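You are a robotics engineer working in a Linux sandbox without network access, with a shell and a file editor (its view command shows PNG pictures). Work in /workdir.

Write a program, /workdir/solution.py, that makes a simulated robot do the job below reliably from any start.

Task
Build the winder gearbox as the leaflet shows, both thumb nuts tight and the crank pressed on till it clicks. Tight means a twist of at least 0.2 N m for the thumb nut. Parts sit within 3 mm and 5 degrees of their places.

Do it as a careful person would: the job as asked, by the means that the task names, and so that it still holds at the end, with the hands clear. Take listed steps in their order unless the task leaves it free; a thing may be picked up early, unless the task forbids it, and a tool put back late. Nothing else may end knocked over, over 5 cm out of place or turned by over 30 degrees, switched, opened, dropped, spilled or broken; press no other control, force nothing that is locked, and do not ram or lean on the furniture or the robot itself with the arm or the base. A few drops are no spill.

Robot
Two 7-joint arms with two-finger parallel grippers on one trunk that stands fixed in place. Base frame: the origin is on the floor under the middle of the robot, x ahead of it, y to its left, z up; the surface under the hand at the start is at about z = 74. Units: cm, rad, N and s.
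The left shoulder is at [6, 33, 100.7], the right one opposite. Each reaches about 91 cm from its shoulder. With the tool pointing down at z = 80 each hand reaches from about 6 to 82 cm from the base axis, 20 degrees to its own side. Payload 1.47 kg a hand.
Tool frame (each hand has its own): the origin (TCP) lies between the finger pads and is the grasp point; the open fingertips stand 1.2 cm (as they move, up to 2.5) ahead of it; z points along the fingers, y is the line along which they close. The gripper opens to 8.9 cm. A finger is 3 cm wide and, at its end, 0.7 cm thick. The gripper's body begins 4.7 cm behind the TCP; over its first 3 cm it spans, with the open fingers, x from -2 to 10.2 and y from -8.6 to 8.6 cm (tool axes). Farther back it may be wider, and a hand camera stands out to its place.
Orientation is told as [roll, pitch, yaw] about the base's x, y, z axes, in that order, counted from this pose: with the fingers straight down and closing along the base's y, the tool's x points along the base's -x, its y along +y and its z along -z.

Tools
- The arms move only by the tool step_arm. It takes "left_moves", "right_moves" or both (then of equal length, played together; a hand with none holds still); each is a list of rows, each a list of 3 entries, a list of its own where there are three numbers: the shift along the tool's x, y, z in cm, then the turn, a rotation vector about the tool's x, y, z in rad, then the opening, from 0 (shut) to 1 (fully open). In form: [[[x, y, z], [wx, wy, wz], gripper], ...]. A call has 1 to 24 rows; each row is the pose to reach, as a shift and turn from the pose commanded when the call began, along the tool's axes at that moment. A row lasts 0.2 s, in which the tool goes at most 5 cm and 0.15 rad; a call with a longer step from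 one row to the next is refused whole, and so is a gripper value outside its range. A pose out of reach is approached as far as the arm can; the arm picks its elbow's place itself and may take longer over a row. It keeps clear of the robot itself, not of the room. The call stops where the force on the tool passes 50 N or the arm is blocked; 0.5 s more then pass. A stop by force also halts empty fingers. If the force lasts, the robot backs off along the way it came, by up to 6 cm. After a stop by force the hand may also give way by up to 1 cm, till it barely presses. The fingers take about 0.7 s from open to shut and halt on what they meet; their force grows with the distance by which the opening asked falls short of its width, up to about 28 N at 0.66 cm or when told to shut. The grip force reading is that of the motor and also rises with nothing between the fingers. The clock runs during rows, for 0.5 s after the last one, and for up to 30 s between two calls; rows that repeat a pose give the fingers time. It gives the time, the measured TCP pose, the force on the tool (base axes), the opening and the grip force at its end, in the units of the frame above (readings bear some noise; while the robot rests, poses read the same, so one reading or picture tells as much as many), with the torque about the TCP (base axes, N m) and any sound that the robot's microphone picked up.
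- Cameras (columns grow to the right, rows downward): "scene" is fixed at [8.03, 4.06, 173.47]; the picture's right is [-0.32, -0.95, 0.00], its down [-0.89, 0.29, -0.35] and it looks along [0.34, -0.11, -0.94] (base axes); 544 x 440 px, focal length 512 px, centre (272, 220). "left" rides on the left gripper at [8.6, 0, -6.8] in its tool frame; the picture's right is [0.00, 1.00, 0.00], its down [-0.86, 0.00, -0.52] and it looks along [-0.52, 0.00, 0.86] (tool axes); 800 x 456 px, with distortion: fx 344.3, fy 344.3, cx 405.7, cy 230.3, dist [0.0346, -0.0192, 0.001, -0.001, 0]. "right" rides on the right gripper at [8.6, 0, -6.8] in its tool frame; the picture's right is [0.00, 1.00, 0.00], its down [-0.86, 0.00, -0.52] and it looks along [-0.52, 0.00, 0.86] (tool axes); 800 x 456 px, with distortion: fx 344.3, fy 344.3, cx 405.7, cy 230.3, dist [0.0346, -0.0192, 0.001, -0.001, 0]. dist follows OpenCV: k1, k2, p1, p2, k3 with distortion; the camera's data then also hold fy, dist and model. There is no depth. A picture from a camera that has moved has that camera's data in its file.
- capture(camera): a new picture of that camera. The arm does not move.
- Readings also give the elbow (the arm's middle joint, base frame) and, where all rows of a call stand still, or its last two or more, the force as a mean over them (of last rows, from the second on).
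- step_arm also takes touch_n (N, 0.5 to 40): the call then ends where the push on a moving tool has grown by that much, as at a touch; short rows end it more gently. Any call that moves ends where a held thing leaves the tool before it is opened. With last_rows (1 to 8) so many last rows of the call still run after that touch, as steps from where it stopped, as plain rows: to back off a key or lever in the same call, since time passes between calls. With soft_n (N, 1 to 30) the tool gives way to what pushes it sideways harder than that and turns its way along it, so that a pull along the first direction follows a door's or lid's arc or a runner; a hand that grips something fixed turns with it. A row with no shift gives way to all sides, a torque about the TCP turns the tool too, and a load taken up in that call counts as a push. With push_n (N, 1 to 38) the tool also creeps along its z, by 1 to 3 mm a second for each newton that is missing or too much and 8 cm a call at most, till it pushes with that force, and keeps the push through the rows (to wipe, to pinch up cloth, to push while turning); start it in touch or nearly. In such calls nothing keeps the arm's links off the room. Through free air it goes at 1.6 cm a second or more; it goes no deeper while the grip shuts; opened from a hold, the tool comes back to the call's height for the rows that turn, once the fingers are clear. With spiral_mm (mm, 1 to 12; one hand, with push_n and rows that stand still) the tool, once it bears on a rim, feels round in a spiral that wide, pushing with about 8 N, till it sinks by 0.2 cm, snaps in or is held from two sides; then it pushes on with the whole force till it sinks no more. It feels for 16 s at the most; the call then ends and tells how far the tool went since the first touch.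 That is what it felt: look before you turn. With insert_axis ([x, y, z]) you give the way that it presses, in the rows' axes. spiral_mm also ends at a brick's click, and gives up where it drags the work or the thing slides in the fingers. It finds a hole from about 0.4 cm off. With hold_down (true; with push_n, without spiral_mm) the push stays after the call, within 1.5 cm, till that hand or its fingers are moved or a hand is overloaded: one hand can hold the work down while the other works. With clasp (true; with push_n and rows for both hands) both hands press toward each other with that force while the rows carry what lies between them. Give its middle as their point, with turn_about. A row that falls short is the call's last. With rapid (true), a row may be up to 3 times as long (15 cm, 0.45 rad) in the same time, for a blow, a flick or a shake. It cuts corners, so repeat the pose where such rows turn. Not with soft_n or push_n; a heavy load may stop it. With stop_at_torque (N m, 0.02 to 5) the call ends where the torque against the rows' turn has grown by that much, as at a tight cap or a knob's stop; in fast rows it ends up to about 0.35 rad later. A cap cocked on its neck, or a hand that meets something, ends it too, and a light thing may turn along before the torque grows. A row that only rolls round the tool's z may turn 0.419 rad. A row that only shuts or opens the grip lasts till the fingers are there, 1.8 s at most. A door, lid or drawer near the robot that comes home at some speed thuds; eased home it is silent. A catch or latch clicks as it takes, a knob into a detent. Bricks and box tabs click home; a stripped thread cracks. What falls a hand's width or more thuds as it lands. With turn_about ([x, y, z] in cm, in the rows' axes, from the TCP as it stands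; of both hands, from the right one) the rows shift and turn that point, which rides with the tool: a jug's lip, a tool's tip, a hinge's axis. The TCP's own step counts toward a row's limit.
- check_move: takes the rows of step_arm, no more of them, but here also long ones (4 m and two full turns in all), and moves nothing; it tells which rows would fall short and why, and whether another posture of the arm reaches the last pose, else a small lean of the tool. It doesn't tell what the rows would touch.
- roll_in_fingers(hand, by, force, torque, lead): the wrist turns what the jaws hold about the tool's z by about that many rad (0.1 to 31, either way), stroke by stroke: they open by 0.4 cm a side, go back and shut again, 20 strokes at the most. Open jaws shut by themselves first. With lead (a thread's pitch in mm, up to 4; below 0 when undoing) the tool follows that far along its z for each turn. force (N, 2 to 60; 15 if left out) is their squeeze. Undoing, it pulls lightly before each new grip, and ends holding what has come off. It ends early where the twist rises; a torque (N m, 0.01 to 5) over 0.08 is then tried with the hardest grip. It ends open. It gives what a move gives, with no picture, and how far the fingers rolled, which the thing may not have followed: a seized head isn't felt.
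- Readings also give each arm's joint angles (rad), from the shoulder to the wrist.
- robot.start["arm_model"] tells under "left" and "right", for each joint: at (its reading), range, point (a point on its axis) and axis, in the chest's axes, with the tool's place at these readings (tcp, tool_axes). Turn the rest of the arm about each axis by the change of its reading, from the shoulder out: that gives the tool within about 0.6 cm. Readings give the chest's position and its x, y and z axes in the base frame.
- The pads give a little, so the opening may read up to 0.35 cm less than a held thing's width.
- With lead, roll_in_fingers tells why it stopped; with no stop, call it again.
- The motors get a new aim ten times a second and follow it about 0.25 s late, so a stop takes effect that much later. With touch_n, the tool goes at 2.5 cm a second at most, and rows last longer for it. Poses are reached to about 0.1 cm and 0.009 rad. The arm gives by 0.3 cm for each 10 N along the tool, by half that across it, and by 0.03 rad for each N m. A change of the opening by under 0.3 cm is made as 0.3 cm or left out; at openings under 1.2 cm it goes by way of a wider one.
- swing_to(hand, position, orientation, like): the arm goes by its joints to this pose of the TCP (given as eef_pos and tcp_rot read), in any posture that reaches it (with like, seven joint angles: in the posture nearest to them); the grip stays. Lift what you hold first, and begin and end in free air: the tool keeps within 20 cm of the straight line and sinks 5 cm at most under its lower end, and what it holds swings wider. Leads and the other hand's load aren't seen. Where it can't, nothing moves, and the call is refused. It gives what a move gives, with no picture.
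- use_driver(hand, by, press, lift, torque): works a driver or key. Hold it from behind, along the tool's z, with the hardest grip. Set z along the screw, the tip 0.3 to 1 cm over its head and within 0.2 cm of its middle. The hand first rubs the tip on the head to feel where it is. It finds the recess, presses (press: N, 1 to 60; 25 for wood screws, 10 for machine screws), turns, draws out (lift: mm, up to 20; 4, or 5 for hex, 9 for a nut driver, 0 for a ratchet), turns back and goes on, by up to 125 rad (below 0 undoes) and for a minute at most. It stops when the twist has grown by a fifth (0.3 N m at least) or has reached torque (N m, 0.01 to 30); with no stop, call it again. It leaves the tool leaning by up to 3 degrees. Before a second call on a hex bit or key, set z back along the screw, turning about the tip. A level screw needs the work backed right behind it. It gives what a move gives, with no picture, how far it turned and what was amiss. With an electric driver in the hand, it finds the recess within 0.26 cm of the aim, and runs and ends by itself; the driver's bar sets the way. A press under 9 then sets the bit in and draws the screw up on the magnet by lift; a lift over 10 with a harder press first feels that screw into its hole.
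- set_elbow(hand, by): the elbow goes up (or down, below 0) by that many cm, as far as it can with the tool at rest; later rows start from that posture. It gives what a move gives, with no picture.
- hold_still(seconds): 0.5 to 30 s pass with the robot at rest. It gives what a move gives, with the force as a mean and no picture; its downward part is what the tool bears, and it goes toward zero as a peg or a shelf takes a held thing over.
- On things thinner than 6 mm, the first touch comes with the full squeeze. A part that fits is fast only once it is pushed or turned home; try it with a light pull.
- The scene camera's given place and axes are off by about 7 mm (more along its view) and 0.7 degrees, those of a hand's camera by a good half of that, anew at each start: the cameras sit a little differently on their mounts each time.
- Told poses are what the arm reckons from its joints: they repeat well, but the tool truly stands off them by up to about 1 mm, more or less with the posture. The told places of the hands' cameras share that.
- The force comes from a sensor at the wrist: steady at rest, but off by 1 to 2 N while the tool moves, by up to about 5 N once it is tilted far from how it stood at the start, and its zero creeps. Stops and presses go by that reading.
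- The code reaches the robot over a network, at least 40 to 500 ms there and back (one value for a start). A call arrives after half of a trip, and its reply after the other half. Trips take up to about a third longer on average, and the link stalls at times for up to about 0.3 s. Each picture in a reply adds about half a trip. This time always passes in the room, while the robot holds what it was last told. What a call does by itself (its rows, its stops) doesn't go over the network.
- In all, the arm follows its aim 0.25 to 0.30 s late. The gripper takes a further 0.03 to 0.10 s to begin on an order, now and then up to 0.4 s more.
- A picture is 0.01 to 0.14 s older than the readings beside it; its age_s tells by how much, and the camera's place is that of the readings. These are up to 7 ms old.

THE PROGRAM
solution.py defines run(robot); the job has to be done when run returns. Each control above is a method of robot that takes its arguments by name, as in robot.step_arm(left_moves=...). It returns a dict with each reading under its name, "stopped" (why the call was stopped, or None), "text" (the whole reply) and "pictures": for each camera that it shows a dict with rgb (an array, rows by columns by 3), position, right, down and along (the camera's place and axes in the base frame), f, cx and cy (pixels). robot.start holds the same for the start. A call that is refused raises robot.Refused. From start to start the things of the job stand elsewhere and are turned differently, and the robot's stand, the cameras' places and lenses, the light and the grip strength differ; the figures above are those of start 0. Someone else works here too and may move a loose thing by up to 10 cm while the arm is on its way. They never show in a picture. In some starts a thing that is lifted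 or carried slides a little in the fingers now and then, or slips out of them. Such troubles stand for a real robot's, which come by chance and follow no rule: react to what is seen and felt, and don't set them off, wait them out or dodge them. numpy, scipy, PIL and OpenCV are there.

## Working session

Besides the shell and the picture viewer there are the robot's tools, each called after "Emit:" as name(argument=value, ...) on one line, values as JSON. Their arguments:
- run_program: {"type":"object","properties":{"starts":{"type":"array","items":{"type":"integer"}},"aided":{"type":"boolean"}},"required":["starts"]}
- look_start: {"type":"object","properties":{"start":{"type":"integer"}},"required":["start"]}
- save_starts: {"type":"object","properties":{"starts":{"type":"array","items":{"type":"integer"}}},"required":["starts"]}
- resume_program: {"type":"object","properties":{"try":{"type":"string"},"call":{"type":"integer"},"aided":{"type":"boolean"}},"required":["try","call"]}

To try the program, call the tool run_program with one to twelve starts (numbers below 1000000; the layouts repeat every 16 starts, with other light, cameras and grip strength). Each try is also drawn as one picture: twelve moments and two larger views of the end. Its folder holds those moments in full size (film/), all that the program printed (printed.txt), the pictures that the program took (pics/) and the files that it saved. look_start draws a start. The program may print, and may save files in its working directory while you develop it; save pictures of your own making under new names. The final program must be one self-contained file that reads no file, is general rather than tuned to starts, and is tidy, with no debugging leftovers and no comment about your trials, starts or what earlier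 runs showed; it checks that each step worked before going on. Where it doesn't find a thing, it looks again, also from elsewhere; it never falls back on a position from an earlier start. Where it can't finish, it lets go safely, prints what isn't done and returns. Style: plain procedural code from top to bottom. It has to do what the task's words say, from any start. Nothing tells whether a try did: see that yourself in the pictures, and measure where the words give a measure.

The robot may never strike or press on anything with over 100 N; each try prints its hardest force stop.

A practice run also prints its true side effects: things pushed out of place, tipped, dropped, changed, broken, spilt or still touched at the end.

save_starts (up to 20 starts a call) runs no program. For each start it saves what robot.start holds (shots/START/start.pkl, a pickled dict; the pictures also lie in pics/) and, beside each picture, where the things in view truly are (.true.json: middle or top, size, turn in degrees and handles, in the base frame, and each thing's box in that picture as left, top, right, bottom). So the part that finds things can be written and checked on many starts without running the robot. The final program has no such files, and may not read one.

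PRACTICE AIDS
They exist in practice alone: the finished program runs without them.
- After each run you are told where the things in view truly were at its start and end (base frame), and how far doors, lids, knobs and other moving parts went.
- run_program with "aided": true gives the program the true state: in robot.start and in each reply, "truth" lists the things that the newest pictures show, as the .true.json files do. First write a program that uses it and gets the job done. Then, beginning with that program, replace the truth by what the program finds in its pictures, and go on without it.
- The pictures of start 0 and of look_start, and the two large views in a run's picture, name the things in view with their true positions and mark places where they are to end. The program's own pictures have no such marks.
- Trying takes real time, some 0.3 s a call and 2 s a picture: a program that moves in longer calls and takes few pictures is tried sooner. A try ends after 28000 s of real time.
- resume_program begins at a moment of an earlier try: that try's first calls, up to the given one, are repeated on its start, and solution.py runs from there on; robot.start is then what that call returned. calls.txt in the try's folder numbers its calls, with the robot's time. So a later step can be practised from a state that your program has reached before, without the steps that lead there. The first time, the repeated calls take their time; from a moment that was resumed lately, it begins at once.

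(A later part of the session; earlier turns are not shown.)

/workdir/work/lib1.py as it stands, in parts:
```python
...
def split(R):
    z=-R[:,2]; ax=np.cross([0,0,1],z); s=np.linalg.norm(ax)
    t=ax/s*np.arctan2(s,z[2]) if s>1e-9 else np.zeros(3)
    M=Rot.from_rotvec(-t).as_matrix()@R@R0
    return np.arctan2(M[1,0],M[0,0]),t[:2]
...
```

Emit:
run_program(starts=[497,499,502,503,504,508,509,512,516,521,522,527])

```text
start 497: the program ran to its end; ended at 1170 s after 444 calls; force stops 0; side effects: none; picture: runs/055_start497/film.png
truly, at the start (base frame, cm): crank gear middle [65.0, 17.5, 77.9], turned -100.0 degrees; double gear middle [62.1, 9.5, 77.4], turned -85.0 degrees; spool pinion middle [74.2, 16.7, 77.0], turned -128.0 degrees; ball bearing middle [45.7, -18.0, 74.4], turned 39.0 degrees; ball bearing middle [70.8, -26.0, 74.4], turned -157.0 degrees; ball bearing middle [52.4, -37.7, 74.4], turned 42.0 degrees; ball bearing middle [48.4, -30.1, 74.4], turned 154.0 degrees; ball bearing middle [50.0, -23.7, 74.4], turned 113.0 degrees; ball bearing middle [44.3, -38.8, 74.4], turned 11.0 degrees; bearing plate middle [47.7, 10.0, 74.4], turned -91.0 degrees; spacer tube middle [37.2, -11.2, 76.0], turned 61.0 degrees; spacer tube middle [67.5, -2.8, 76.0], turned -121.0 degrees; thumb nut middle [38.3, -20.3, 74.6], turned -43.0 degrees; thumb nut middle [62.4, -47.0, 74.6], turned -131.0 degrees; crank middle [46.8, -6.4, 74.9], turned -98.0 degrees; gear holder middle [58.2, 16.9, 74.7], turned -85.0 degrees
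truly, at the end (base frame, cm): crank gear middle [58.4, -8.5, 79.3], turned 99.0 degrees; double gear middle [58.3, -12.1, 78.4], turned -54.0 degrees; spool pinion middle [58.3, -15.8, 78.4], turned -38.0 degrees; ball bearing middle [58.3, -15.8, 75.9], turned 15.0 degrees; ball bearing middle [58.4, -8.6, 75.9], turned 14.0 degrees; ball bearing middle [58.4, -12.1, 80.8], turned 54.0 degrees; ball bearing middle [58.3, -15.8, 80.8], turned -46.0 degrees; ball bearing middle [58.4, -8.5, 80.8], turned -171.0 degrees; bearing plate middle [58.4, -12.1, 80.4], turned -91.0 degrees; spacer tube middle [58.5, -4.0, 78.0], turned -165.0 degrees; spacer tube middle [58.2, -20.4, 78.0], turned 27.0 degrees; thumb nut middle [58.2, -20.3, 81.5], turned -163.0 degrees; thumb nut middle [58.5, -3.9, 81.5], turned -24.0 degrees; crank middle [58.4, -10.5, 84.3], turned -91.0 degrees; brown mailer right inner wall middle [49.5, 39.8, 74.1], turned to 0.0 degrees (shut 90.0, open 0.0); brown mailer right wall top middle [49.5, 43.0, 74.1], turned to 0.0 degrees (shut 90.0, open 0.0)
truly, parts that move: brown mailer right front ear turns from 90 (shut) to 0 (open) degrees: -0 at the start, -0 to -0 on the way, -0 at the end; brown mailer right inner wall turns from 90 (shut) to 0 (open) degrees: 0 at the start, 0 to 0 on the way, 0 at the end; brown mailer right wall top turns from 90 (shut) to 0 (open) degrees: 0 at the start, 0 to 0 on the way, 0 at the end; brown mailer right lid wing turns from 90 (shut) to 0 (open) degrees: 0 at the start, 0 to 0 on the way, 0 at the end; brown mailer right outer wall turns from 90 (shut) to 0 (open) degrees: 0 at the start, 0 to 0 on the way, 0 at the end
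Trouble: the crank gear does not go in.
The gearbox is built: both thumb nuts are tight and the crank has clicked.

start 499: the program ran to its end; ended at 1081 s after 511 calls; force stops 0; side effects: none; picture: runs/055_start499/film.png
truly, at the start (base frame, cm): crank gear middle [55.7, 22.0, 78.2], turned 23.0 degrees; double gear middle [47.2, -10.1, 77.0], turned -170.0 degrees; spool pinion middle [44.7, 23.0, 77.0], turned -168.0 degrees; ball bearing middle [50.3, -23.5, 74.4], turned -36.0 degrees; ball bearing middle [63.0, -21.3, 74.4], turned 175.0 degrees; ball bearing middle [55.4, -34.5, 74.4], turned 64.0 degrees; ball bearing middle [43.7, -22.4, 74.4], turned -2.0 degrees; ball bearing middle [73.8, -34.3, 74.4], turned -84.0 degrees; ball bearing middle [60.8, -32.7, 74.4], turned 64.0 degrees; bearing plate middle [44.4, 9.3, 74.4], turned -78.0 degrees; spacer tube middle [72.7, 20.9, 76.0], turned -50.0 degrees; spacer tube middle [59.3, 34.1, 76.0], turned 82.0 degrees; thumb nut middle [71.6, -5.7, 74.6], turned 51.0 degrees; thumb nut middle [45.8, -33.3, 74.6], turned -127.0 degrees; crank middle [45.9, 30.7, 74.9], turned -91.0 degrees; gear holder middle [60.2, 15.8, 74.7], turned -88.0 degrees
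truly, at the end (base frame, cm): crank gear middle [58.5, -3.4, 79.3], turned -142.0 degrees; double gear middle [58.5, -7.0, 78.3], turned 162.0 degrees; spool pinion middle [58.5, -10.6, 78.3], turned 35.0 degrees; ball bearing middle [58.5, -6.9, 75.9], turned -38.0 degrees; ball bearing middle [58.5, -10.5, 75.9], turned 165.0 degrees; ball bearing middle [58.5, -7.0, 80.8], turned 76.0 degrees; ball bearing middle [58.5, -3.3, 75.9], turned -124.0 degrees; ball bearing middle [58.5, -3.4, 80.8], turned 106.0 degrees; ball bearing middle [58.5, -10.6, 80.8], turned -87.0 degrees; bearing plate middle [58.5, -6.9, 80.4], turned -90.0 degrees; spacer tube middle [58.5, -15.1, 78.0], turned 100.0 degrees; spacer tube middle [58.5, 1.3, 78.0], turned 166.0 degrees; thumb nut middle [58.5, -15.1, 81.5], turned 157.0 degrees; thumb nut middle [58.5, 1.3, 81.5], turned 160.0 degrees; crank middle [58.5, -5.4, 84.3], turned -90.0 degrees; red bracket middle [54.0, 36.2, 75.0], turned -98.0 degrees
truly, parts that move: brown mailer right front ear turns from 90 (shut) to 0 (open) degrees: -0 at the start, -0 to -0 on the way, -0 at the end; brown mailer right inner wall turns from 90 (shut) to 0 (open) degrees: 0 at the start, 0 to 0 on the way, 0 at the end
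Trouble: the spacer has slipped out of the fingers.
The gearbox is built: both thumb nuts are tight and the crank has clicked.

start 502: the program ran to its end; ended at 1185 s after 554 calls; force stops 0; side effects: none; picture: runs/055_start502/film.png
truly, at the start (base frame, cm): crank gear middle [66.5, 11.5, 78.2], turned -142.0 degrees; double gear middle [54.3, 21.6, 77.0], turned -13.0 degrees; spool pinion middle [88.9, 18.0, 77.0], turned -157.0 degrees; ball bearing middle [64.9, -34.5, 74.4], turned -46.0 degrees; ball bearing middle [58.1, -36.4, 74.4], turned 11.0 degrees; ball bearing middle [76.7, -39.7, 74.4], turned -104.0 degrees; ball bearing middle [58.1, 2.2, 74.4], turned -178.0 degrees; ball bearing middle [79.8, -5.3, 74.4], turned 157.0 degrees; ball bearing middle [79.8, -24.0, 74.4], turned 28.0 degrees; bearing plate middle [51.8, -13.1, 74.4], turned 125.0 degrees; spacer tube middle [52.3, 1.4, 76.0], turned -48.0 degrees; spacer tube middle [66.7, 30.9, 76.0], turned -179.0 degrees; thumb nut middle [61.8, -26.7, 74.6], turned -167.0 degrees; thumb nut middle [79.4, -15.9, 74.6], turned -9.0 degrees; crank middle [54.8, 12.1, 74.9], turned 147.0 degrees; gear holder middle [70.0, 16.3, 74.7], turned -98.0 degrees
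truly, at the end (base frame, cm): crank gear middle [68.6, -3.3, 79.3], turned 159.0 degrees; double gear middle [68.6, -7.0, 78.3], turned -47.0 degrees; spool pinion middle [68.6, -10.6, 78.3], turned -59.0 degrees; ball bearing middle [68.6, -7.0, 75.9], turned -31.0 degrees; ball bearing middle [68.6, -3.3, 75.9], turned -159.0 degrees; ball bearing middle [68.6, -3.3, 80.8], turned -45.0 degrees; ball bearing middle [68.6, -10.6, 75.9], turned 126.0 degrees; ball bearing middle [68.6, -10.6, 80.8], turned -81.0 degrees; ball bearing middle [68.6, -7.0, 80.8], turned -1.0 degrees; bearing plate middle [68.6, -7.0, 80.4], turned 90.0 degrees; spacer tube middle [68.6, -15.2, 78.0], turned 102.0 degrees; spacer tube middle [68.6, 1.3, 78.0], turned 1.0 degrees; thumb nut middle [68.6, -15.2, 81.5], turned 4.0 degrees; thumb nut middle [68.6, 1.2, 81.5], turned -47.0 degrees; crank middle [68.6, -5.4, 84.3], turned -90.0 degrees; brown mailer right front ear middle [50.6, 51.8, 74.1], turned to -0.0 degrees (shut 90.0, open 0.0)
truly, parts that move: brown mailer right front ear turns from 90 (shut) to 0 (open) degrees: -0 at the start, -0 to -0 on the way, -0 at the end; brown mailer right inner wall turns from 90 (shut) to 0 (open) degrees: 0 at the start, 0 to 0 on the way, 0 at the end
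Trouble: the bearing is not where it was.
The gearbox is built: both thumb nuts are tight and the crank has clicked.

start 503: the program ran to its end; ended at 1234 s after 552 calls; force stops 0; side effects: none; picture: runs/055_start503/film.png
truly, at the start (base frame, cm): crank gear middle [76.3, 16.9, 78.2], turned 136.0 degrees; double gear middle [53.7, -8.3, 77.0], turned -172.0 degrees; spool pinion middle [78.8, -5.6, 77.0], turned 74.0 degrees; ball bearing middle [63.9, -29.2, 74.4], turned 156.0 degrees; ball bearing middle [89.2, -37.8, 74.4], turned -65.0 degrees; ball bearing middle [60.4, -3.9, 74.4], turned -88.0 degrees; ball bearing middle [70.6, -28.9, 74.4], turned -172.0 degrees; ball bearing middle [65.7, -46.1, 74.4], turned -73.0 degrees; ball bearing middle [79.4, -11.4, 74.4], turned 44.0 degrees; bearing plate middle [56.4, 18.3, 74.4], turned -129.0 degrees; spacer tube middle [57.0, -27.7, 76.0], turned 21.0 degrees; spacer tube middle [68.8, 13.1, 76.3], turned 155.0 degrees; thumb nut middle [72.1, -47.2, 74.6], turned 169.0 degrees; thumb nut middle [72.1, -34.1, 74.6], turned 95.0 degrees; crank middle [53.4, 4.2, 74.9], turned 63.0 degrees; gearbox base middle [68.5, -12.0, 77.8], turned -90.0 degrees
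truly, at the end (base frame, cm): crank gear middle [68.6, -8.3, 79.3], turned -37.0 degrees; double gear middle [68.6, -11.9, 78.3], turned 165.0 degrees; spool pinion middle [68.6, -15.6, 78.4], turned -62.0 degrees; ball bearing middle [68.6, -8.3, 75.9], turned -23.0 degrees; ball bearing middle [68.6, -8.3, 80.8], turned 135.0 degrees; ball bearing middle [68.6, -15.6, 75.9], turned 179.0 degrees; ball bearing middle [68.6, -15.6, 80.8], turned 164.0 degrees; ball bearing middle [68.6, -12.0, 80.8], turned 75.0 degrees; bearing plate middle [68.6, -12.0, 80.4], turned -90.0 degrees; spacer tube middle [68.6, -20.2, 78.0], turned -160.0 degrees; spacer tube middle [68.6, -3.8, 78.0], turned 94.0 degrees; thumb nut middle [68.5, -3.7, 81.5], turned -97.0 degrees; thumb nut middle [68.6, -20.1, 81.5], turned -91.0 degrees; crank middle [68.6, -10.4, 84.3], turned -89.0 degrees; brown mailer right front ear middle [50.6, 46.8, 74.1], turned to -0.0 degrees (shut 90.0, open 0.0); brown mailer front wall middle [50.5, 59.0, 74.1], turned to 0.0 degrees (shut 90.0, open 0.0)
truly, parts that move: brown mailer right front ear turns from 90 (shut) to 0 (open) degrees: -0 at the start, -0 to -0 on the way, -0 at the end; brown mailer front wall turns from 90 (shut) to 0 (open) degrees: 0 at the start, 0 to 0 on the way, 0 at the end
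Trouble: the crank gear is not where it was.
The gearbox is built: both thumb nuts are tight and the crank has clicked.

start 504: the program ran to its end; ended at 960 s after 423 calls; force stops 0; side effects: none; picture: runs/055_start504/film.png
truly, at the start (base frame, cm): crank gear middle [54.8, 21.2, 78.3], turned -86.0 degrees; double gear middle [55.4, 8.7, 77.3], turned -28.0 degrees; spool pinion middle [67.4, 3.9, 77.0], turned 162.0 degrees; ball bearing middle [49.9, -7.1, 74.4], turned 20.0 degrees; ball bearing middle [62.1, -22.3, 74.4], turned -162.0 degrees; ball bearing middle [60.6, -39.6, 74.4], turned -33.0 degrees; ball bearing middle [67.6, -11.8, 74.4], turned 144.0 degrees; ball bearing middle [44.1, -13.1, 74.4], turned 52.0 degrees; ball bearing middle [54.7, -22.8, 74.4], turned -39.0 degrees; bearing plate middle [42.5, 3.0, 74.4], turned 90.0 degrees; spacer tube middle [70.5, 26.1, 76.0], turned -91.0 degrees; spacer tube middle [46.7, 18.7, 76.0], turned -55.0 degrees; thumb nut middle [37.9, -19.0, 74.6], turned -150.0 degrees; thumb nut middle [61.0, -28.6, 74.6], turned 12.0 degrees; crank middle [66.7, 31.3, 74.9], turned 0.0 degrees; gearbox base middle [58.5, -7.0, 77.8], turned -90.0 degrees
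truly, at the end (base frame, cm): crank gear middle [58.6, -3.3, 79.3], turned 101.0 degrees; double gear middle [58.6, -6.9, 78.3], turned 7.0 degrees; spool pinion middle [58.6, -10.6, 78.4], turned -158.0 degrees; ball bearing middle [58.6, -6.9, 75.9], turned -75.0 degrees; ball bearing middle [58.6, -3.3, 75.9], turned -177.0 degrees; ball bearing middle [58.6, -3.3, 80.8], turned 165.0 degrees; ball bearing middle [58.6, -10.6, 75.9], turned -75.0 degrees; ball bearing middle [58.6, -10.5, 80.8], turned -160.0 degrees; ball bearing middle [58.6, -6.9, 80.8], turned -43.0 degrees; bearing plate middle [58.6, -6.9, 80.4], turned 90.0 degrees; spacer tube middle [58.6, 1.3, 78.0], turned 74.0 degrees; spacer tube middle [58.6, -15.1, 78.0], turned 66.0 degrees; thumb nut middle [58.6, 1.3, 81.5], turned -175.0 degrees; thumb nut middle [58.5, -15.1, 81.5], turned -178.0 degrees; crank middle [58.5, -5.4, 84.3], turned -93.0 degrees; red bracket middle [54.0, 36.2, 75.0], turned -98.0 degrees
truly, parts that move: brown mailer right front ear turns from 90 (shut) to 0 (open) degrees: -0 at the start, -0 to -0 on the way, -0 at the end; brown mailer right inner wall turns from 90 (shut) to 0 (open) degrees: 0 at the start, 0 to 0 on the way, 0 at the end
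Trouble: the bearing is not where it was.
The gearbox is built: both thumb nuts are tight and the crank has clicked.

start 508: the program ran to its end; ended at 1114 s after 462 calls; force stops 0; side effects: none; picture: runs/055_start508/film.png
truly, at the start (base frame, cm): crank gear middle [66.9, 24.3, 78.2], turned -58.0 degrees; double gear middle [72.5, 12.1, 77.0], turned -38.0 degrees; spool pinion middle [73.5, -5.5, 77.0], turned 124.0 degrees; ball bearing middle [54.7, -6.1, 74.4], turned 158.0 degrees; ball bearing middle [66.0, -28.8, 74.4], turned 16.0 degrees; ball bearing middle [53.0, -35.2, 74.4], turned -121.0 degrees; ball bearing middle [74.6, 2.6, 74.4], turned -163.0 degrees; ball bearing middle [73.9, -30.5, 74.4], turned -63.0 degrees; ball bearing middle [74.6, -16.8, 74.4], turned 90.0 degrees; bearing plate middle [53.7, 19.9, 74.4], turned 93.0 degrees; spacer tube middle [59.8, 24.3, 76.3], turned -107.0 degrees; spacer tube middle [73.2, 23.6, 76.0], turned 117.0 degrees; thumb nut middle [43.5, -22.8, 74.6], turned -153.0 degrees; thumb nut middle [55.7, -23.5, 74.6], turned -145.0 degrees; crank middle [45.4, 13.6, 74.9], turned 25.0 degrees; gearbox base middle [63.5, -7.0, 77.8], turned -90.0 degrees
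truly, at the end (base frame, cm): crank gear middle [63.5, -3.4, 79.3], turned 137.0 degrees; double gear middle [63.5, -7.0, 78.3], turned -34.0 degrees; spool pinion middle [63.5, -10.6, 78.3], turned -25.0 degrees; ball bearing middle [63.5, -10.6, 75.9], turned 104.0 degrees; ball bearing middle [63.5, -3.4, 75.9], turned -167.0 degrees; ball bearing middle [63.6, -7.0, 80.8], turned -106.0 degrees; ball bearing middle [63.5, -3.4, 80.8], turned 90.0 degrees; ball bearing middle [63.5, -10.6, 80.8], turned 115.0 degrees; bearing plate middle [63.5, -7.0, 80.4], turned 90.0 degrees; spacer tube middle [63.5, -15.2, 78.0], turned 43.0 degrees; spacer tube middle [63.5, 1.2, 78.0], turned -48.0 degrees; thumb nut middle [63.5, 1.2, 81.5], turned 134.0 degrees; thumb nut middle [63.5, -15.2, 81.5], turned 6.0 degrees; crank middle [63.5, -5.4, 84.3], turned -90.0 degrees; brown mailer right inner wall middle [54.5, 44.9, 74.1], turned to 0.0 degrees (shut 90.0, open 0.0); red bracket middle [59.0, 36.2, 75.0], turned -98.0 degrees
truly, parts that move: brown mailer right front ear turns from 90 (shut) to 0 (open) degrees: -0 at the start, -0 to -0 on the way, -0 at the end; brown mailer right inner wall turns from 90 (shut) to 0 (open) degrees: 0 at the start, 0 to 0 on the way, 0 at the end
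The gearbox is built: both thumb nuts are tight and the crank has clicked.

start 509: the program ran to its end; ended at 981 s after 462 calls; force stops 0; side effects: none; picture: runs/055_start509/film.png
truly, at the start (base frame, cm): crank gear middle [36.6, -9.0, 77.9], turned -35.0 degrees; double gear middle [73.1, 13.5, 77.0], turned -24.0 degrees; spool pinion middle [41.8, 23.6, 75.1], turned -144.0 degrees; ball bearing middle [55.1, -30.0, 74.4], turned 56.0 degrees; ball bearing middle [63.8, -34.0, 74.4], turned -172.0 degrees; ball bearing middle [50.4, -41.3, 74.4], turned -119.0 degrees; ball bearing middle [45.8, -34.3, 74.4], turned 44.0 degrees; ball bearing middle [44.3, -7.9, 74.4], turned -111.0 degrees; ball bearing middle [73.6, -42.3, 74.4], turned 71.0 degrees; bearing plate middle [37.9, 15.8, 74.4], turned -90.0 degrees; spacer tube middle [39.5, 0.4, 76.0], turned -155.0 degrees; spacer tube middle [43.4, 16.4, 76.0], turned -130.0 degrees; thumb nut middle [41.6, -18.7, 74.6], turned -150.0 degrees; thumb nut middle [33.5, -24.0, 74.6], turned -91.0 degrees; crank middle [70.0, 26.6, 74.9], turned 139.0 degrees; gear holder middle [54.3, 14.1, 74.7], turned -90.0 degrees
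truly, at the end (base frame, cm): crank gear middle [53.7, -8.4, 79.3], turned 11.0 degrees; double gear middle [53.7, -12.1, 78.3], turned 9.0 degrees; spool pinion middle [53.7, -15.7, 78.3], turned 38.0 degrees; ball bearing middle [53.7, -15.7, 80.8], turned 50.0 degrees; ball bearing middle [53.7, -12.1, 80.8], turned -104.0 degrees; ball bearing middle [53.7, -8.4, 75.9], turned -136.0 degrees; ball bearing middle [53.7, -15.7, 75.9], turned -166.0 degrees; ball bearing middle [53.7, -8.4, 80.8], turned 77.0 degrees; bearing plate middle [53.7, -12.1, 80.4], turned 90.0 degrees; spacer tube middle [53.6, -20.3, 78.0], turned -20.0 degrees; spacer tube middle [53.6, -3.9, 78.0], turned 80.0 degrees; thumb nut middle [53.6, -20.3, 81.5], turned -10.0 degrees; thumb nut middle [53.6, -3.9, 81.5], turned 162.0 degrees; crank middle [53.7, -10.5, 84.3], turned -90.0 degrees; brown mailer right front ear middle [35.6, 46.8, 74.1], turned to -0.0 degrees (shut 90.0, open 0.0); brown mailer right inner wall middle [44.5, 39.8, 74.1], turned to 0.0 degrees (shut 90.0, open 0.0)
truly, parts that move: brown mailer right inner wall turns from 90 (shut) to 0 (open) degrees: 0 at the start, 0 to 0 on the way, 0 at the end; brown mailer right wall top turns from 90 (shut) to 0 (open) degrees: 0 at the start, 0 to 0 on the way, 0 at the end; brown mailer right front ear turns from 90 (shut) to 0 (open) degrees: -0 at the start, -0 to -0 on the way, -0 at the end
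Trouble: the double gear is not where it was.
The gearbox is built: both thumb nuts are tight and the crank has clicked.

start 512: the program ran to its end; ended at 1000 s after 454 calls; force stops 0; side effects: none; picture: runs/055_start512/film.png
truly, at the start (base frame, cm): crank gear middle [67.8, 23.0, 77.9], turned 9.0 degrees; double gear middle [48.2, 28.7, 77.0], turned 162.0 degrees; spool pinion middle [47.5, 18.3, 77.3], turned -5.0 degrees; ball bearing middle [32.3, -27.7, 74.4], turned 153.0 degrees; ball bearing middle [38.7, -14.9, 74.4], turned 76.0 degrees; ball bearing middle [32.0, -36.5, 74.4], turned 152.0 degrees; ball bearing middle [45.0, -31.0, 74.4], turned 55.0 degrees; ball bearing middle [52.0, -26.3, 74.4], turned -136.0 degrees; ball bearing middle [57.5, -9.4, 74.4], turned -51.0 degrees; bearing plate middle [37.5, 11.9, 74.4], turned -92.0 degrees; spacer tube middle [37.5, -6.1, 76.0], turned 173.0 degrees; spacer tube middle [57.5, 12.7, 76.0], turned 134.0 degrees; thumb nut middle [28.1, -6.1, 74.6], turned -164.0 degrees; thumb nut middle [47.9, -43.2, 74.6], turned -137.0 degrees; crank middle [32.7, 27.9, 74.9], turned -94.0 degrees; gear holder middle [47.3, 16.4, 74.7], turned -87.0 degrees
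truly, at the end (base frame, cm): crank gear middle [48.5, -3.4, 79.3], turned -156.0 degrees; double gear middle [48.6, -7.0, 78.3], turned 163.0 degrees; spool pinion middle [48.5, -10.6, 78.3], turned 29.0 degrees; ball bearing middle [48.5, -10.7, 80.8], turned -16.0 degrees; ball bearing middle [48.5, -7.0, 80.8], turned -165.0 degrees; ball bearing middle [48.5, -3.4, 80.8], turned -100.0 degrees; ball bearing middle [48.5, -3.4, 75.9], turned -155.0 degrees; ball bearing middle [48.5, -10.6, 75.9], turned -105.0 degrees; bearing plate middle [48.5, -7.0, 80.4], turned -90.0 degrees; spacer tube middle [48.5, -15.2, 78.0], turned -52.0 degrees; spacer tube middle [48.5, 1.2, 78.0], turned -16.0 degrees; thumb nut middle [48.5, -15.2, 81.5], turned -113.0 degrees; thumb nut middle [48.5, 1.2, 81.5], turned -30.0 degrees; crank middle [48.5, -5.5, 84.3], turned -89.0 degrees; brown mailer right inner wall middle [39.5, 44.8, 74.1], turned to 0.0 degrees (shut 90.0, open 0.0); red bracket middle [44.0, 36.2, 75.0], turned -98.0 degrees
truly, parts that move: brown mailer right inner wall turns from 90 (shut) to 0 (open) degrees: 0 at the start, 0 to 0 on the way, 0 at the end; brown mailer right wall top turns from 90 (shut) to 0 (open) degrees: 0 at the start, 0 to 0 on the way, 0 at the end
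The gearbox is built: both thumb nuts are tight and the crank has clicked.

start 516: the program ran to its end; ended at 945 s after 453 calls; force stops 0; side effects: none; picture: runs/055_start516/film.png
truly, at the start (base frame, cm): crank gear middle [62.0, 14.7, 76.1], turned 140.0 degrees; double gear middle [73.6, 12.2, 77.0], turned -76.0 degrees; spool pinion middle [66.9, 7.3, 77.0], turned 89.0 degrees; ball bearing middle [65.5, -13.0, 74.4], turned 169.0 degrees; ball bearing middle [34.4, -27.8, 74.4], turned -41.0 degrees; ball bearing middle [36.6, -12.7, 74.4], turned 129.0 degrees; ball bearing middle [58.6, -41.0, 74.4], turned 175.0 degrees; ball bearing middle [61.9, -33.0, 74.4], turned -70.0 degrees; ball bearing middle [41.4, -31.7, 74.4], turned -123.0 degrees; bearing plate middle [36.5, 6.7, 74.4], turned -100.0 degrees; spacer tube middle [45.2, -12.1, 76.0], turned 37.0 degrees; spacer tube middle [61.6, -22.0, 76.0], turned -55.0 degrees; thumb nut middle [38.6, -49.8, 74.6], turned -175.0 degrees; thumb nut middle [49.8, -37.0, 74.6], turned 139.0 degrees; crank middle [68.5, -1.7, 74.9], turned -79.0 degrees; gear holder middle [49.9, 9.3, 74.7], turned -84.0 degrees
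truly, at the end (base frame, cm): crank gear middle [53.4, -13.5, 79.3], turned 23.0 degrees; double gear middle [53.3, -17.1, 78.3], turned -109.0 degrees; spool pinion middle [53.3, -20.8, 78.3], turned 159.0 degrees; ball bearing middle [53.3, -20.7, 75.9], turned 128.0 degrees; ball bearing middle [53.4, -17.1, 80.8], turned -26.0 degrees; ball bearing middle [53.4, -13.5, 80.8], turned 14.0 degrees; ball bearing middle [53.4, -13.5, 75.9], turned 120.0 degrees; ball bearing middle [53.3, -20.7, 80.8], turned 25.0 degrees; bearing plate middle [53.4, -17.1, 80.4], turned -91.0 degrees; spacer tube middle [53.5, -8.9, 78.0], turned -158.0 degrees; spacer tube middle [53.3, -25.3, 78.0], turned 110.0 degrees; thumb nut middle [53.5, -8.9, 81.5], turned -157.0 degrees; thumb nut middle [53.3, -25.3, 81.5], turned -52.0 degrees; crank middle [53.4, -15.6, 84.3], turned -90.0 degrees; brown mailer right front ear middle [35.6, 41.8, 74.1], turned to -0.0 degrees (shut 90.0, open 0.0); brown mailer right outer wall middle [44.5, 41.3, 74.1], turned to 0.0 degrees (shut 90.0, open 0.0)
truly, parts that move: brown mailer right front ear turns from 90 (shut) to 0 (open) degrees: -0 at the start, -0 to -0 on the way, -0 at the end; brown mailer right outer wall turns from 90 (shut) to 0 (open) degrees: 0 at the start, 0 to 0 on the way, 0 at the end; brown mailer right wall top turns from 90 (shut) to 0 (open) degrees: 0 at the start, 0 to 0 on the way, 0 at the end
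The gearbox is built: both thumb nuts are tight and the crank has clicked.

start 521: the program ran to its end; ended at 1009 s after 427 calls; force stops 0; side effects: none; picture: runs/055_start521/film.png
truly, at the start (base frame, cm): crank gear middle [60.9, 33.6, 77.9], turned -70.0 degrees; double gear middle [43.1, -6.0, 77.0], turned -126.0 degrees; spool pinion middle [62.9, 8.9, 77.0], turned -93.0 degrees; ball bearing middle [47.1, -27.9, 74.4], turned 175.0 degrees; ball bearing middle [44.4, -13.3, 74.4], turned -5.0 degrees; ball bearing middle [53.1, -26.9, 74.4], turned -59.0 degrees; ball bearing middle [64.7, -11.8, 74.4], turned -14.0 degrees; ball bearing middle [60.6, -22.7, 74.4], turned -141.0 degrees; ball bearing middle [36.7, -26.0, 74.4], turned 154.0 degrees; bearing plate middle [42.6, 10.5, 74.4], turned 96.0 degrees; spacer tube middle [34.1, 5.3, 76.0], turned -82.0 degrees; spacer tube middle [62.3, -7.4, 76.0], turned -43.0 degrees; thumb nut middle [34.0, -12.3, 74.6], turned -73.0 degrees; thumb nut middle [70.6, -43.7, 74.6], turned 137.0 degrees; crank middle [42.7, 29.0, 74.9], turned -88.0 degrees; gear holder middle [54.3, 17.9, 74.7], turned -90.0 degrees
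truly, at the end (base frame, cm): crank gear middle [53.5, -3.4, 79.3], turned 107.0 degrees; double gear middle [53.6, -7.0, 78.3], turned 177.0 degrees; spool pinion middle [53.5, -10.6, 78.4], turned -27.0 degrees; ball bearing middle [53.5, -7.0, 80.8], turned 172.0 degrees; ball bearing middle [53.5, -10.6, 75.9], turned -48.0 degrees; ball bearing middle [53.5, -10.6, 80.8], turned 104.0 degrees; ball bearing middle [53.5, -7.0, 75.9], turned -37.0 degrees; ball bearing middle [53.5, -3.4, 75.9], turned 43.0 degrees; ball bearing middle [53.5, -3.4, 80.8], turned -15.0 degrees; bearing plate middle [53.5, -7.0, 80.4], turned 90.0 degrees; spacer tube middle [53.5, 1.2, 78.0], turned 142.0 degrees; spacer tube middle [53.5, -15.2, 78.0], turned 107.0 degrees; thumb nut middle [53.5, -15.2, 81.5], turned -23.0 degrees; thumb nut middle [53.5, 1.2, 81.5], turned -125.0 degrees; crank middle [53.5, -5.5, 84.3], turned -90.0 degrees; red bracket middle [49.0, 36.2, 75.0], turned -98.0 degrees
truly, parts that move: brown mailer right inner wall turns from 90 (shut) to 0 (open) degrees: 0 at the start, 0 to 0 on the way, 0 at the end
The gearbox is built: both thumb nuts are tight and the crank has clicked.

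start 522: the program ran to its end; ended at 1061 s after 464 calls; force stops 0; side effects: none; picture: runs/055_start522/film.png
truly, at the start (base frame, cm): crank gear middle [38.9, -10.6, 77.9], turned 113.0 degrees; double gear middle [72.7, 20.0, 77.0], turned 35.0 degrees; spool pinion middle [64.7, 32.6, 77.0], turned -71.0 degrees; ball bearing middle [74.8, -34.0, 74.4], turned 9.0 degrees; ball bearing middle [38.7, -33.2, 74.4], turned 154.0 degrees; ball bearing middle [68.0, -34.1, 74.4], turned -160.0 degrees; ball bearing middle [61.7, 2.7, 74.4], turned 162.0 degrees; ball bearing middle [58.8, -39.2, 74.4], turned -123.0 degrees; ball bearing middle [57.7, -26.3, 74.4], turned 141.0 degrees; bearing plate middle [38.8, 24.1, 74.4], turned -46.0 degrees; spacer tube middle [66.4, 20.8, 76.0], turned 49.0 degrees; spacer tube middle [34.3, 0.3, 76.0], turned 153.0 degrees; thumb nut middle [63.1, -9.8, 74.6], turned 150.0 degrees; thumb nut middle [47.1, -22.9, 74.6], turned 64.0 degrees; crank middle [53.7, 22.6, 75.2], turned -108.0 degrees; gear holder middle [54.5, 18.8, 74.7], turned -87.0 degrees
truly, at the end (base frame, cm): crank gear middle [53.6, -3.4, 79.3], turned -7.0 degrees; double gear middle [53.7, -7.0, 78.3], turned 45.0 degrees; spool pinion middle [53.6, -10.6, 78.3], turned -62.0 degrees; ball bearing middle [53.6, -3.3, 80.8], turned -128.0 degrees; ball bearing middle [53.6, -3.3, 75.9], turned 5.0 degrees; ball bearing middle [53.6, -10.6, 80.8], turned 15.0 degrees; ball bearing middle [53.6, -10.6, 75.9], turned 87.0 degrees; ball bearing middle [53.6, -7.0, 80.8], turned -94.0 degrees; bearing plate middle [53.6, -7.0, 80.4], turned -90.0 degrees; spacer tube middle [53.6, 1.2, 78.0], turned -117.0 degrees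; spacer tube middle [53.6, -15.2, 78.0], turned 18.0 degrees; thumb nut middle [53.6, -15.2, 81.5], turned 5.0 degrees; thumb nut middle [53.6, 1.2, 81.5], turned -56.0 degrees; crank middle [53.6, -5.4, 84.3], turned -90.0 degrees; brown mailer right inner wall middle [44.5, 44.8, 74.1], turned to 0.0 degrees (shut 90.0, open 0.0); brown mailer right wall top middle [44.5, 48.0, 74.1], turned to 0.0 degrees (shut 90.0, open 0.0)
truly, parts that move: brown mailer right inner wall turns from 90 (shut) to 0 (open) degrees: 0 at the start, 0 to 0 on the way, 0 at the end; brown mailer right wall top turns from 90 (shut) to 0 (open) degrees: 0 at the start, 0 to 0 on the way, 0 at the end; brown mailer right front ear turns from 90 (shut) to 0 (open) degrees: -0 at the start, -0 to -0 on the way, -0 at the end
Trouble: the fingers met something at the crank.
The gearbox is built: both thumb nuts are tight and the crank has clicked.

start 527: the program ran to its end; ended at 1149 s after 550 calls; force stops 0; side effects: none; picture: runs/055_start527/film.png
truly, at the start (base frame, cm): crank gear middle [43.3, 9.5, 77.9], turned 83.0 degrees; double gear middle [55.5, 29.0, 77.0], turned 178.0 degrees; spool pinion middle [75.5, 29.1, 77.0], turned -167.0 degrees; ball bearing middle [55.5, -30.6, 74.4], turned 5.0 degrees; ball bearing middle [57.1, -23.3, 74.4], turned -119.0 degrees; ball bearing middle [60.3, -43.0, 74.4], turned -72.0 degrees; ball bearing middle [50.7, -17.6, 74.4], turned -57.0 degrees; ball bearing middle [74.4, -43.0, 74.4], turned -124.0 degrees; ball bearing middle [63.2, -30.3, 74.4], turned -130.0 degrees; bearing plate middle [52.9, 15.2, 74.4], turned -90.0 degrees; spacer tube middle [84.8, 15.4, 76.0], turned -95.0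 degrees; spacer tube middle [73.3, 2.5, 76.0], turned 38.0 degrees; thumb nut middle [55.3, -40.8, 74.6], turned -15.0 degrees; thumb nut middle [70.0, -33.7, 74.6], turned 0.0 degrees; crank middle [51.1, -6.0, 74.9], turned 74.0 degrees; gearbox base middle [63.5, -7.0, 77.8], turned -90.0 degrees
truly, at the end (base frame, cm): crank gear middle [63.5, -3.3, 79.3], turned -68.0 degrees; double gear middle [63.5, -6.9, 78.3], turned -166.0 degrees; spool pinion middle [63.5, -10.5, 78.3], turned 34.0 degrees; ball bearing middle [63.5, -10.5, 80.8], turned -174.0 degrees; ball bearing middle [63.5, -10.5, 75.9], turned 44.0 degrees; ball bearing middle [63.5, -6.9, 80.8], turned 65.0 degrees; ball bearing middle [63.5, -3.3, 80.8], turned 45.0 degrees; ball bearing middle [63.5, -3.3, 75.9], turned -166.0 degrees; bearing plate middle [63.5, -6.9, 80.4], turned -90.0 degrees; spacer tube middle [63.6, 1.3, 78.0], turned 55.0 degrees; spacer tube middle [63.5, -15.1, 78.0], turned 171.0 degrees; thumb nut middle [63.5, 1.3, 81.5], turned 108.0 degrees; thumb nut middle [63.5, -15.1, 81.5], turned -177.0 degrees; crank middle [63.5, -5.4, 84.3], turned -90.0 degrees; brown mailer right front ear middle [45.6, 51.8, 74.1], turned to -0.0 degrees (shut 90.0, open 0.0); brown mailer right inner wall middle [54.5, 44.8, 74.1], turned to 0.0 degrees (shut 90.0, open 0.0)
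truly, parts that move: brown mailer right front ear turns from 90 (shut) to 0 (open) degrees: -0 at the start, -0 to -0 on the way, -0 at the end; brown mailer right inner wall turns from 90 (shut) to 0 (open) degrees: 0 at the start, 0 to 0 on the way, 0 at the end
Trouble: the bearing is not where it was.
Trouble: the bearing has slipped out of the fingers.
Trouble: the spool pinion has slipped out of the fingers.
The gearbox is built: both thumb nuts are tight and the crank has clicked.
```

```bash
cd /workdir && cmp solution.py work/final_055.py && echo "solution.py unchanged" && ls runs/055_start497 runs/055_start497/film && for d in runs/055_*; do echo "$d rolls=$(grep -c roll_in_fingers $d/calls.txt) | $(tr '\n' ' ' < $d/printed.txt | cut -c1-260)"; done; grep roll_in_fingers runs/055_start497/calls.txt | cut -c1-300
python - <<'EOF'
import glob,cv2,numpy as np
ims=[]
for d in sorted(glob.glob('/workdir/runs/055_*')):
    f=sorted(glob.glob(d+'/film/*.png'))
    f=[x for x in f if 'end' not in x.split('/')[-1]] or f
    im=cv2.resize(cv2.imread(f[-1]),(480,388),interpolation=cv2.INTER_AREA)
    cv2.putText(im,d[-3:]+' '+f[-1].split('/')[-1],(4,18),0,0.55,(0,255,255),2); ims.append(im)
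cv2.imwrite('/workdir/work/ends_055.png',np.vstack([np.hstack(ims[k:k+4]) for k in range(0,12,4)]))
EOF
```

```text
solution.py unchanged
runs/055_start497:
calls.txt
film
film.png
pics
printed.txt
solution.py

runs/055_start497/film:
00_0s.png
01_42s.png
02_81s.png
03_136s.png
04_192s.png
05_267s.png
06_369s.png
07_514s.png
08_709s.png
09_880s.png
10_1047s.png
11_1170s.png
runs/055_start497 rolls=5 | Trouble: the crank gear does not go in. The gearbox is built: both thumb nuts are tight and the crank has clicked. 
runs/055_start499 rolls=4 | Trouble: the spacer has slipped out of the fingers. The gearbox is built: both thumb nuts are tight and the crank has clicked. 
runs/055_start502 rolls=4 | Trouble: the bearing is not where it was. The gearbox is built: both thumb nuts are tight and the crank has clicked. 
runs/055_start503 rolls=4 | Trouble: the crank gear is not where it was. The gearbox is built: both thumb nuts are tight and the crank has clicked. 
runs/055_start504 rolls=4 | Trouble: the bearing is not where it was. The gearbox is built: both thumb nuts are tight and the crank has clicked. 
runs/055_start508 rolls=4 | The gearbox is built: both thumb nuts are tight and the crank has clicked. 
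runs/055_start509 rolls=4 | Trouble: the double gear is not where it was. The gearbox is built: both thumb nuts are tight and the crank has clicked. 
runs/055_start512 rolls=4 | The gearbox is built: both thumb nuts are tight and the crank has clicked. 
runs/055_start516 rolls=4 | The gearbox is built: both thumb nuts are tight and the crank has clicked. 
runs/055_start521 rolls=4 | The gearbox is built: both thumb nuts are tight and the crank has clicked. 
runs/055_start522 rolls=4 | Trouble: the fingers met something at the crank. The gearbox is built: both thumb nuts are tight and the crank has clicked. 
runs/055_start527 rolls=4 | Trouble: the bearing is not where it was. Trouble: the bearing has slipped out of the fingers. Trouble: the spool pinion has slipped out of the fingers. The gearbox is built: both thumb nuts are tight and the crank has clicked. 
366 819.8 s roll_in_fingers
367 880.3 s roll_in_fingers
370 932.8 s roll_in_fingers
398 1046.9 s roll_in_fingers
399 1082.0 s roll_in_fingers
```

View /workdir/work/ends_055.png

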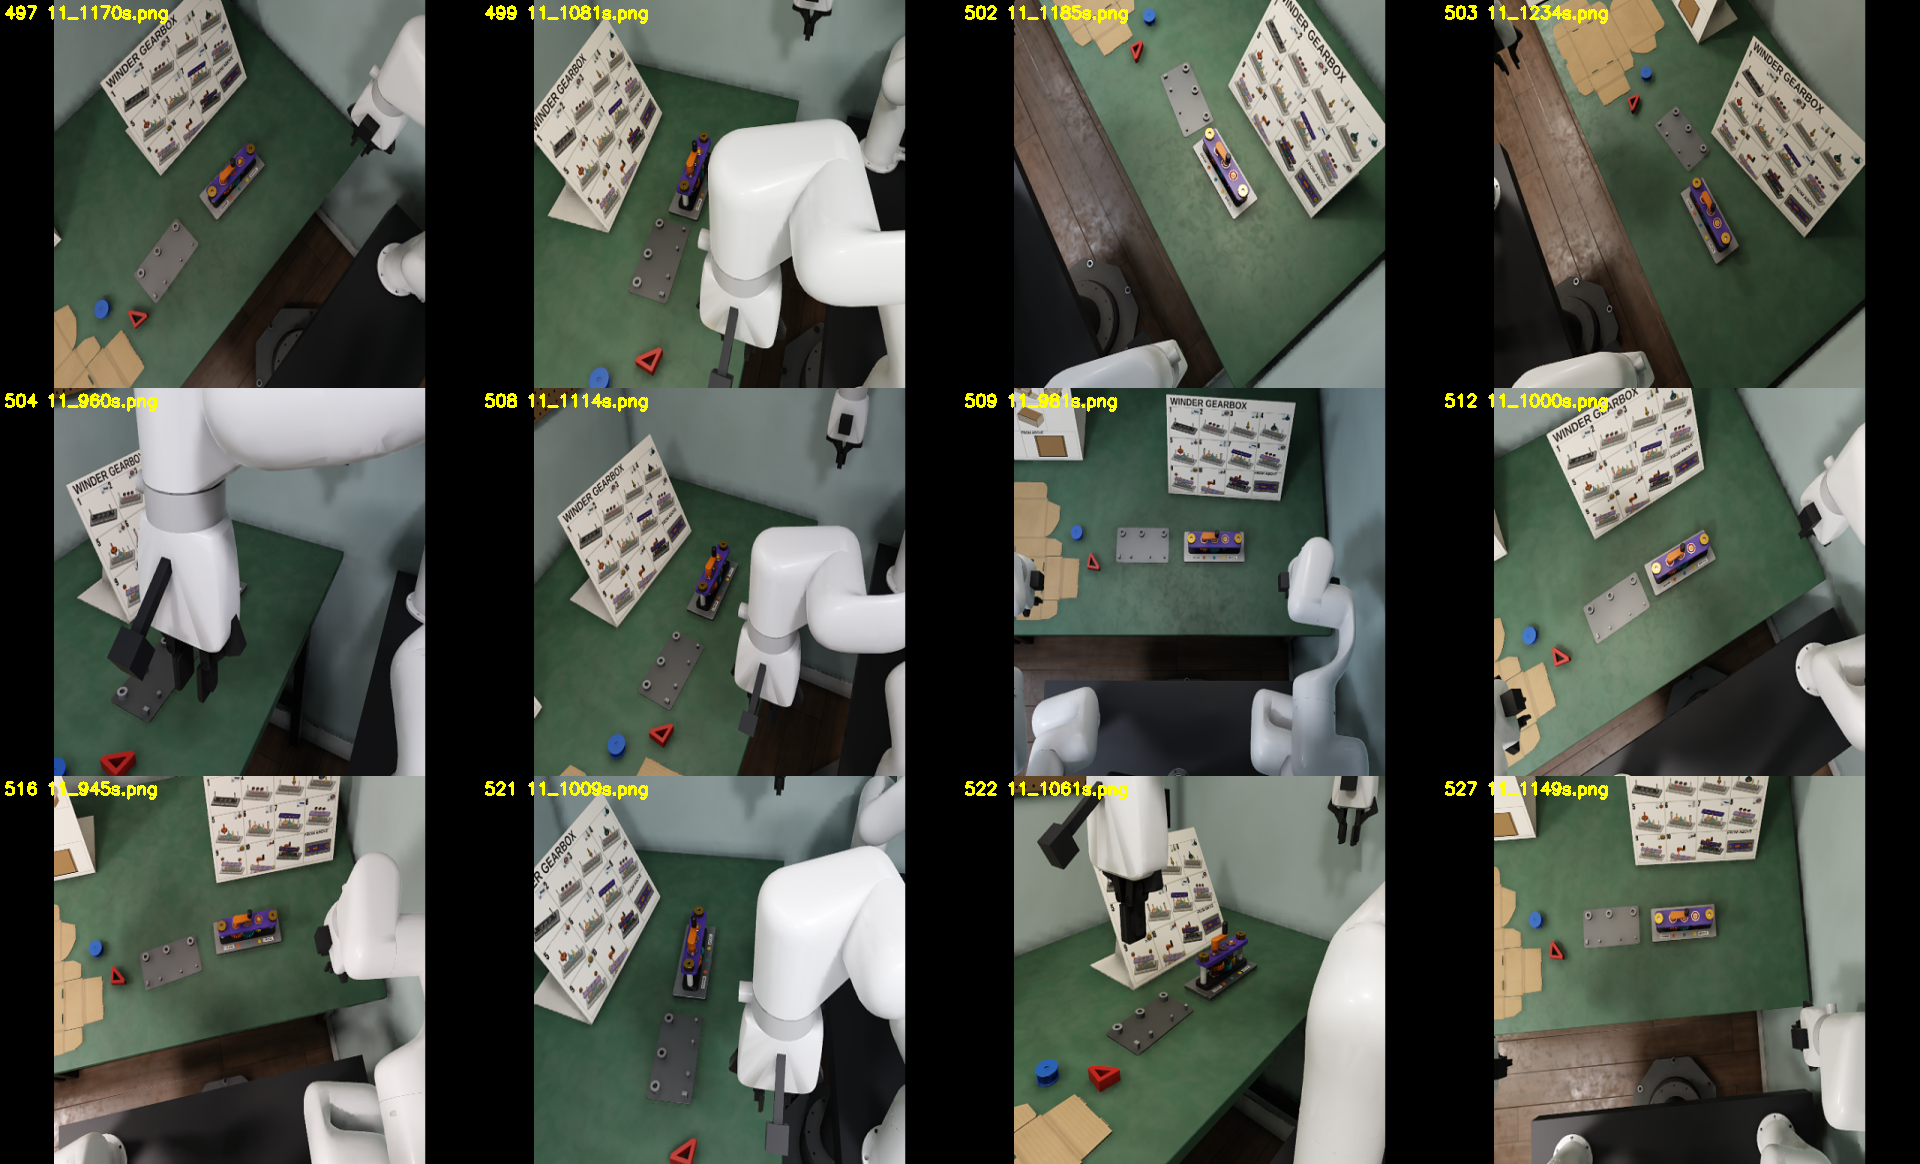

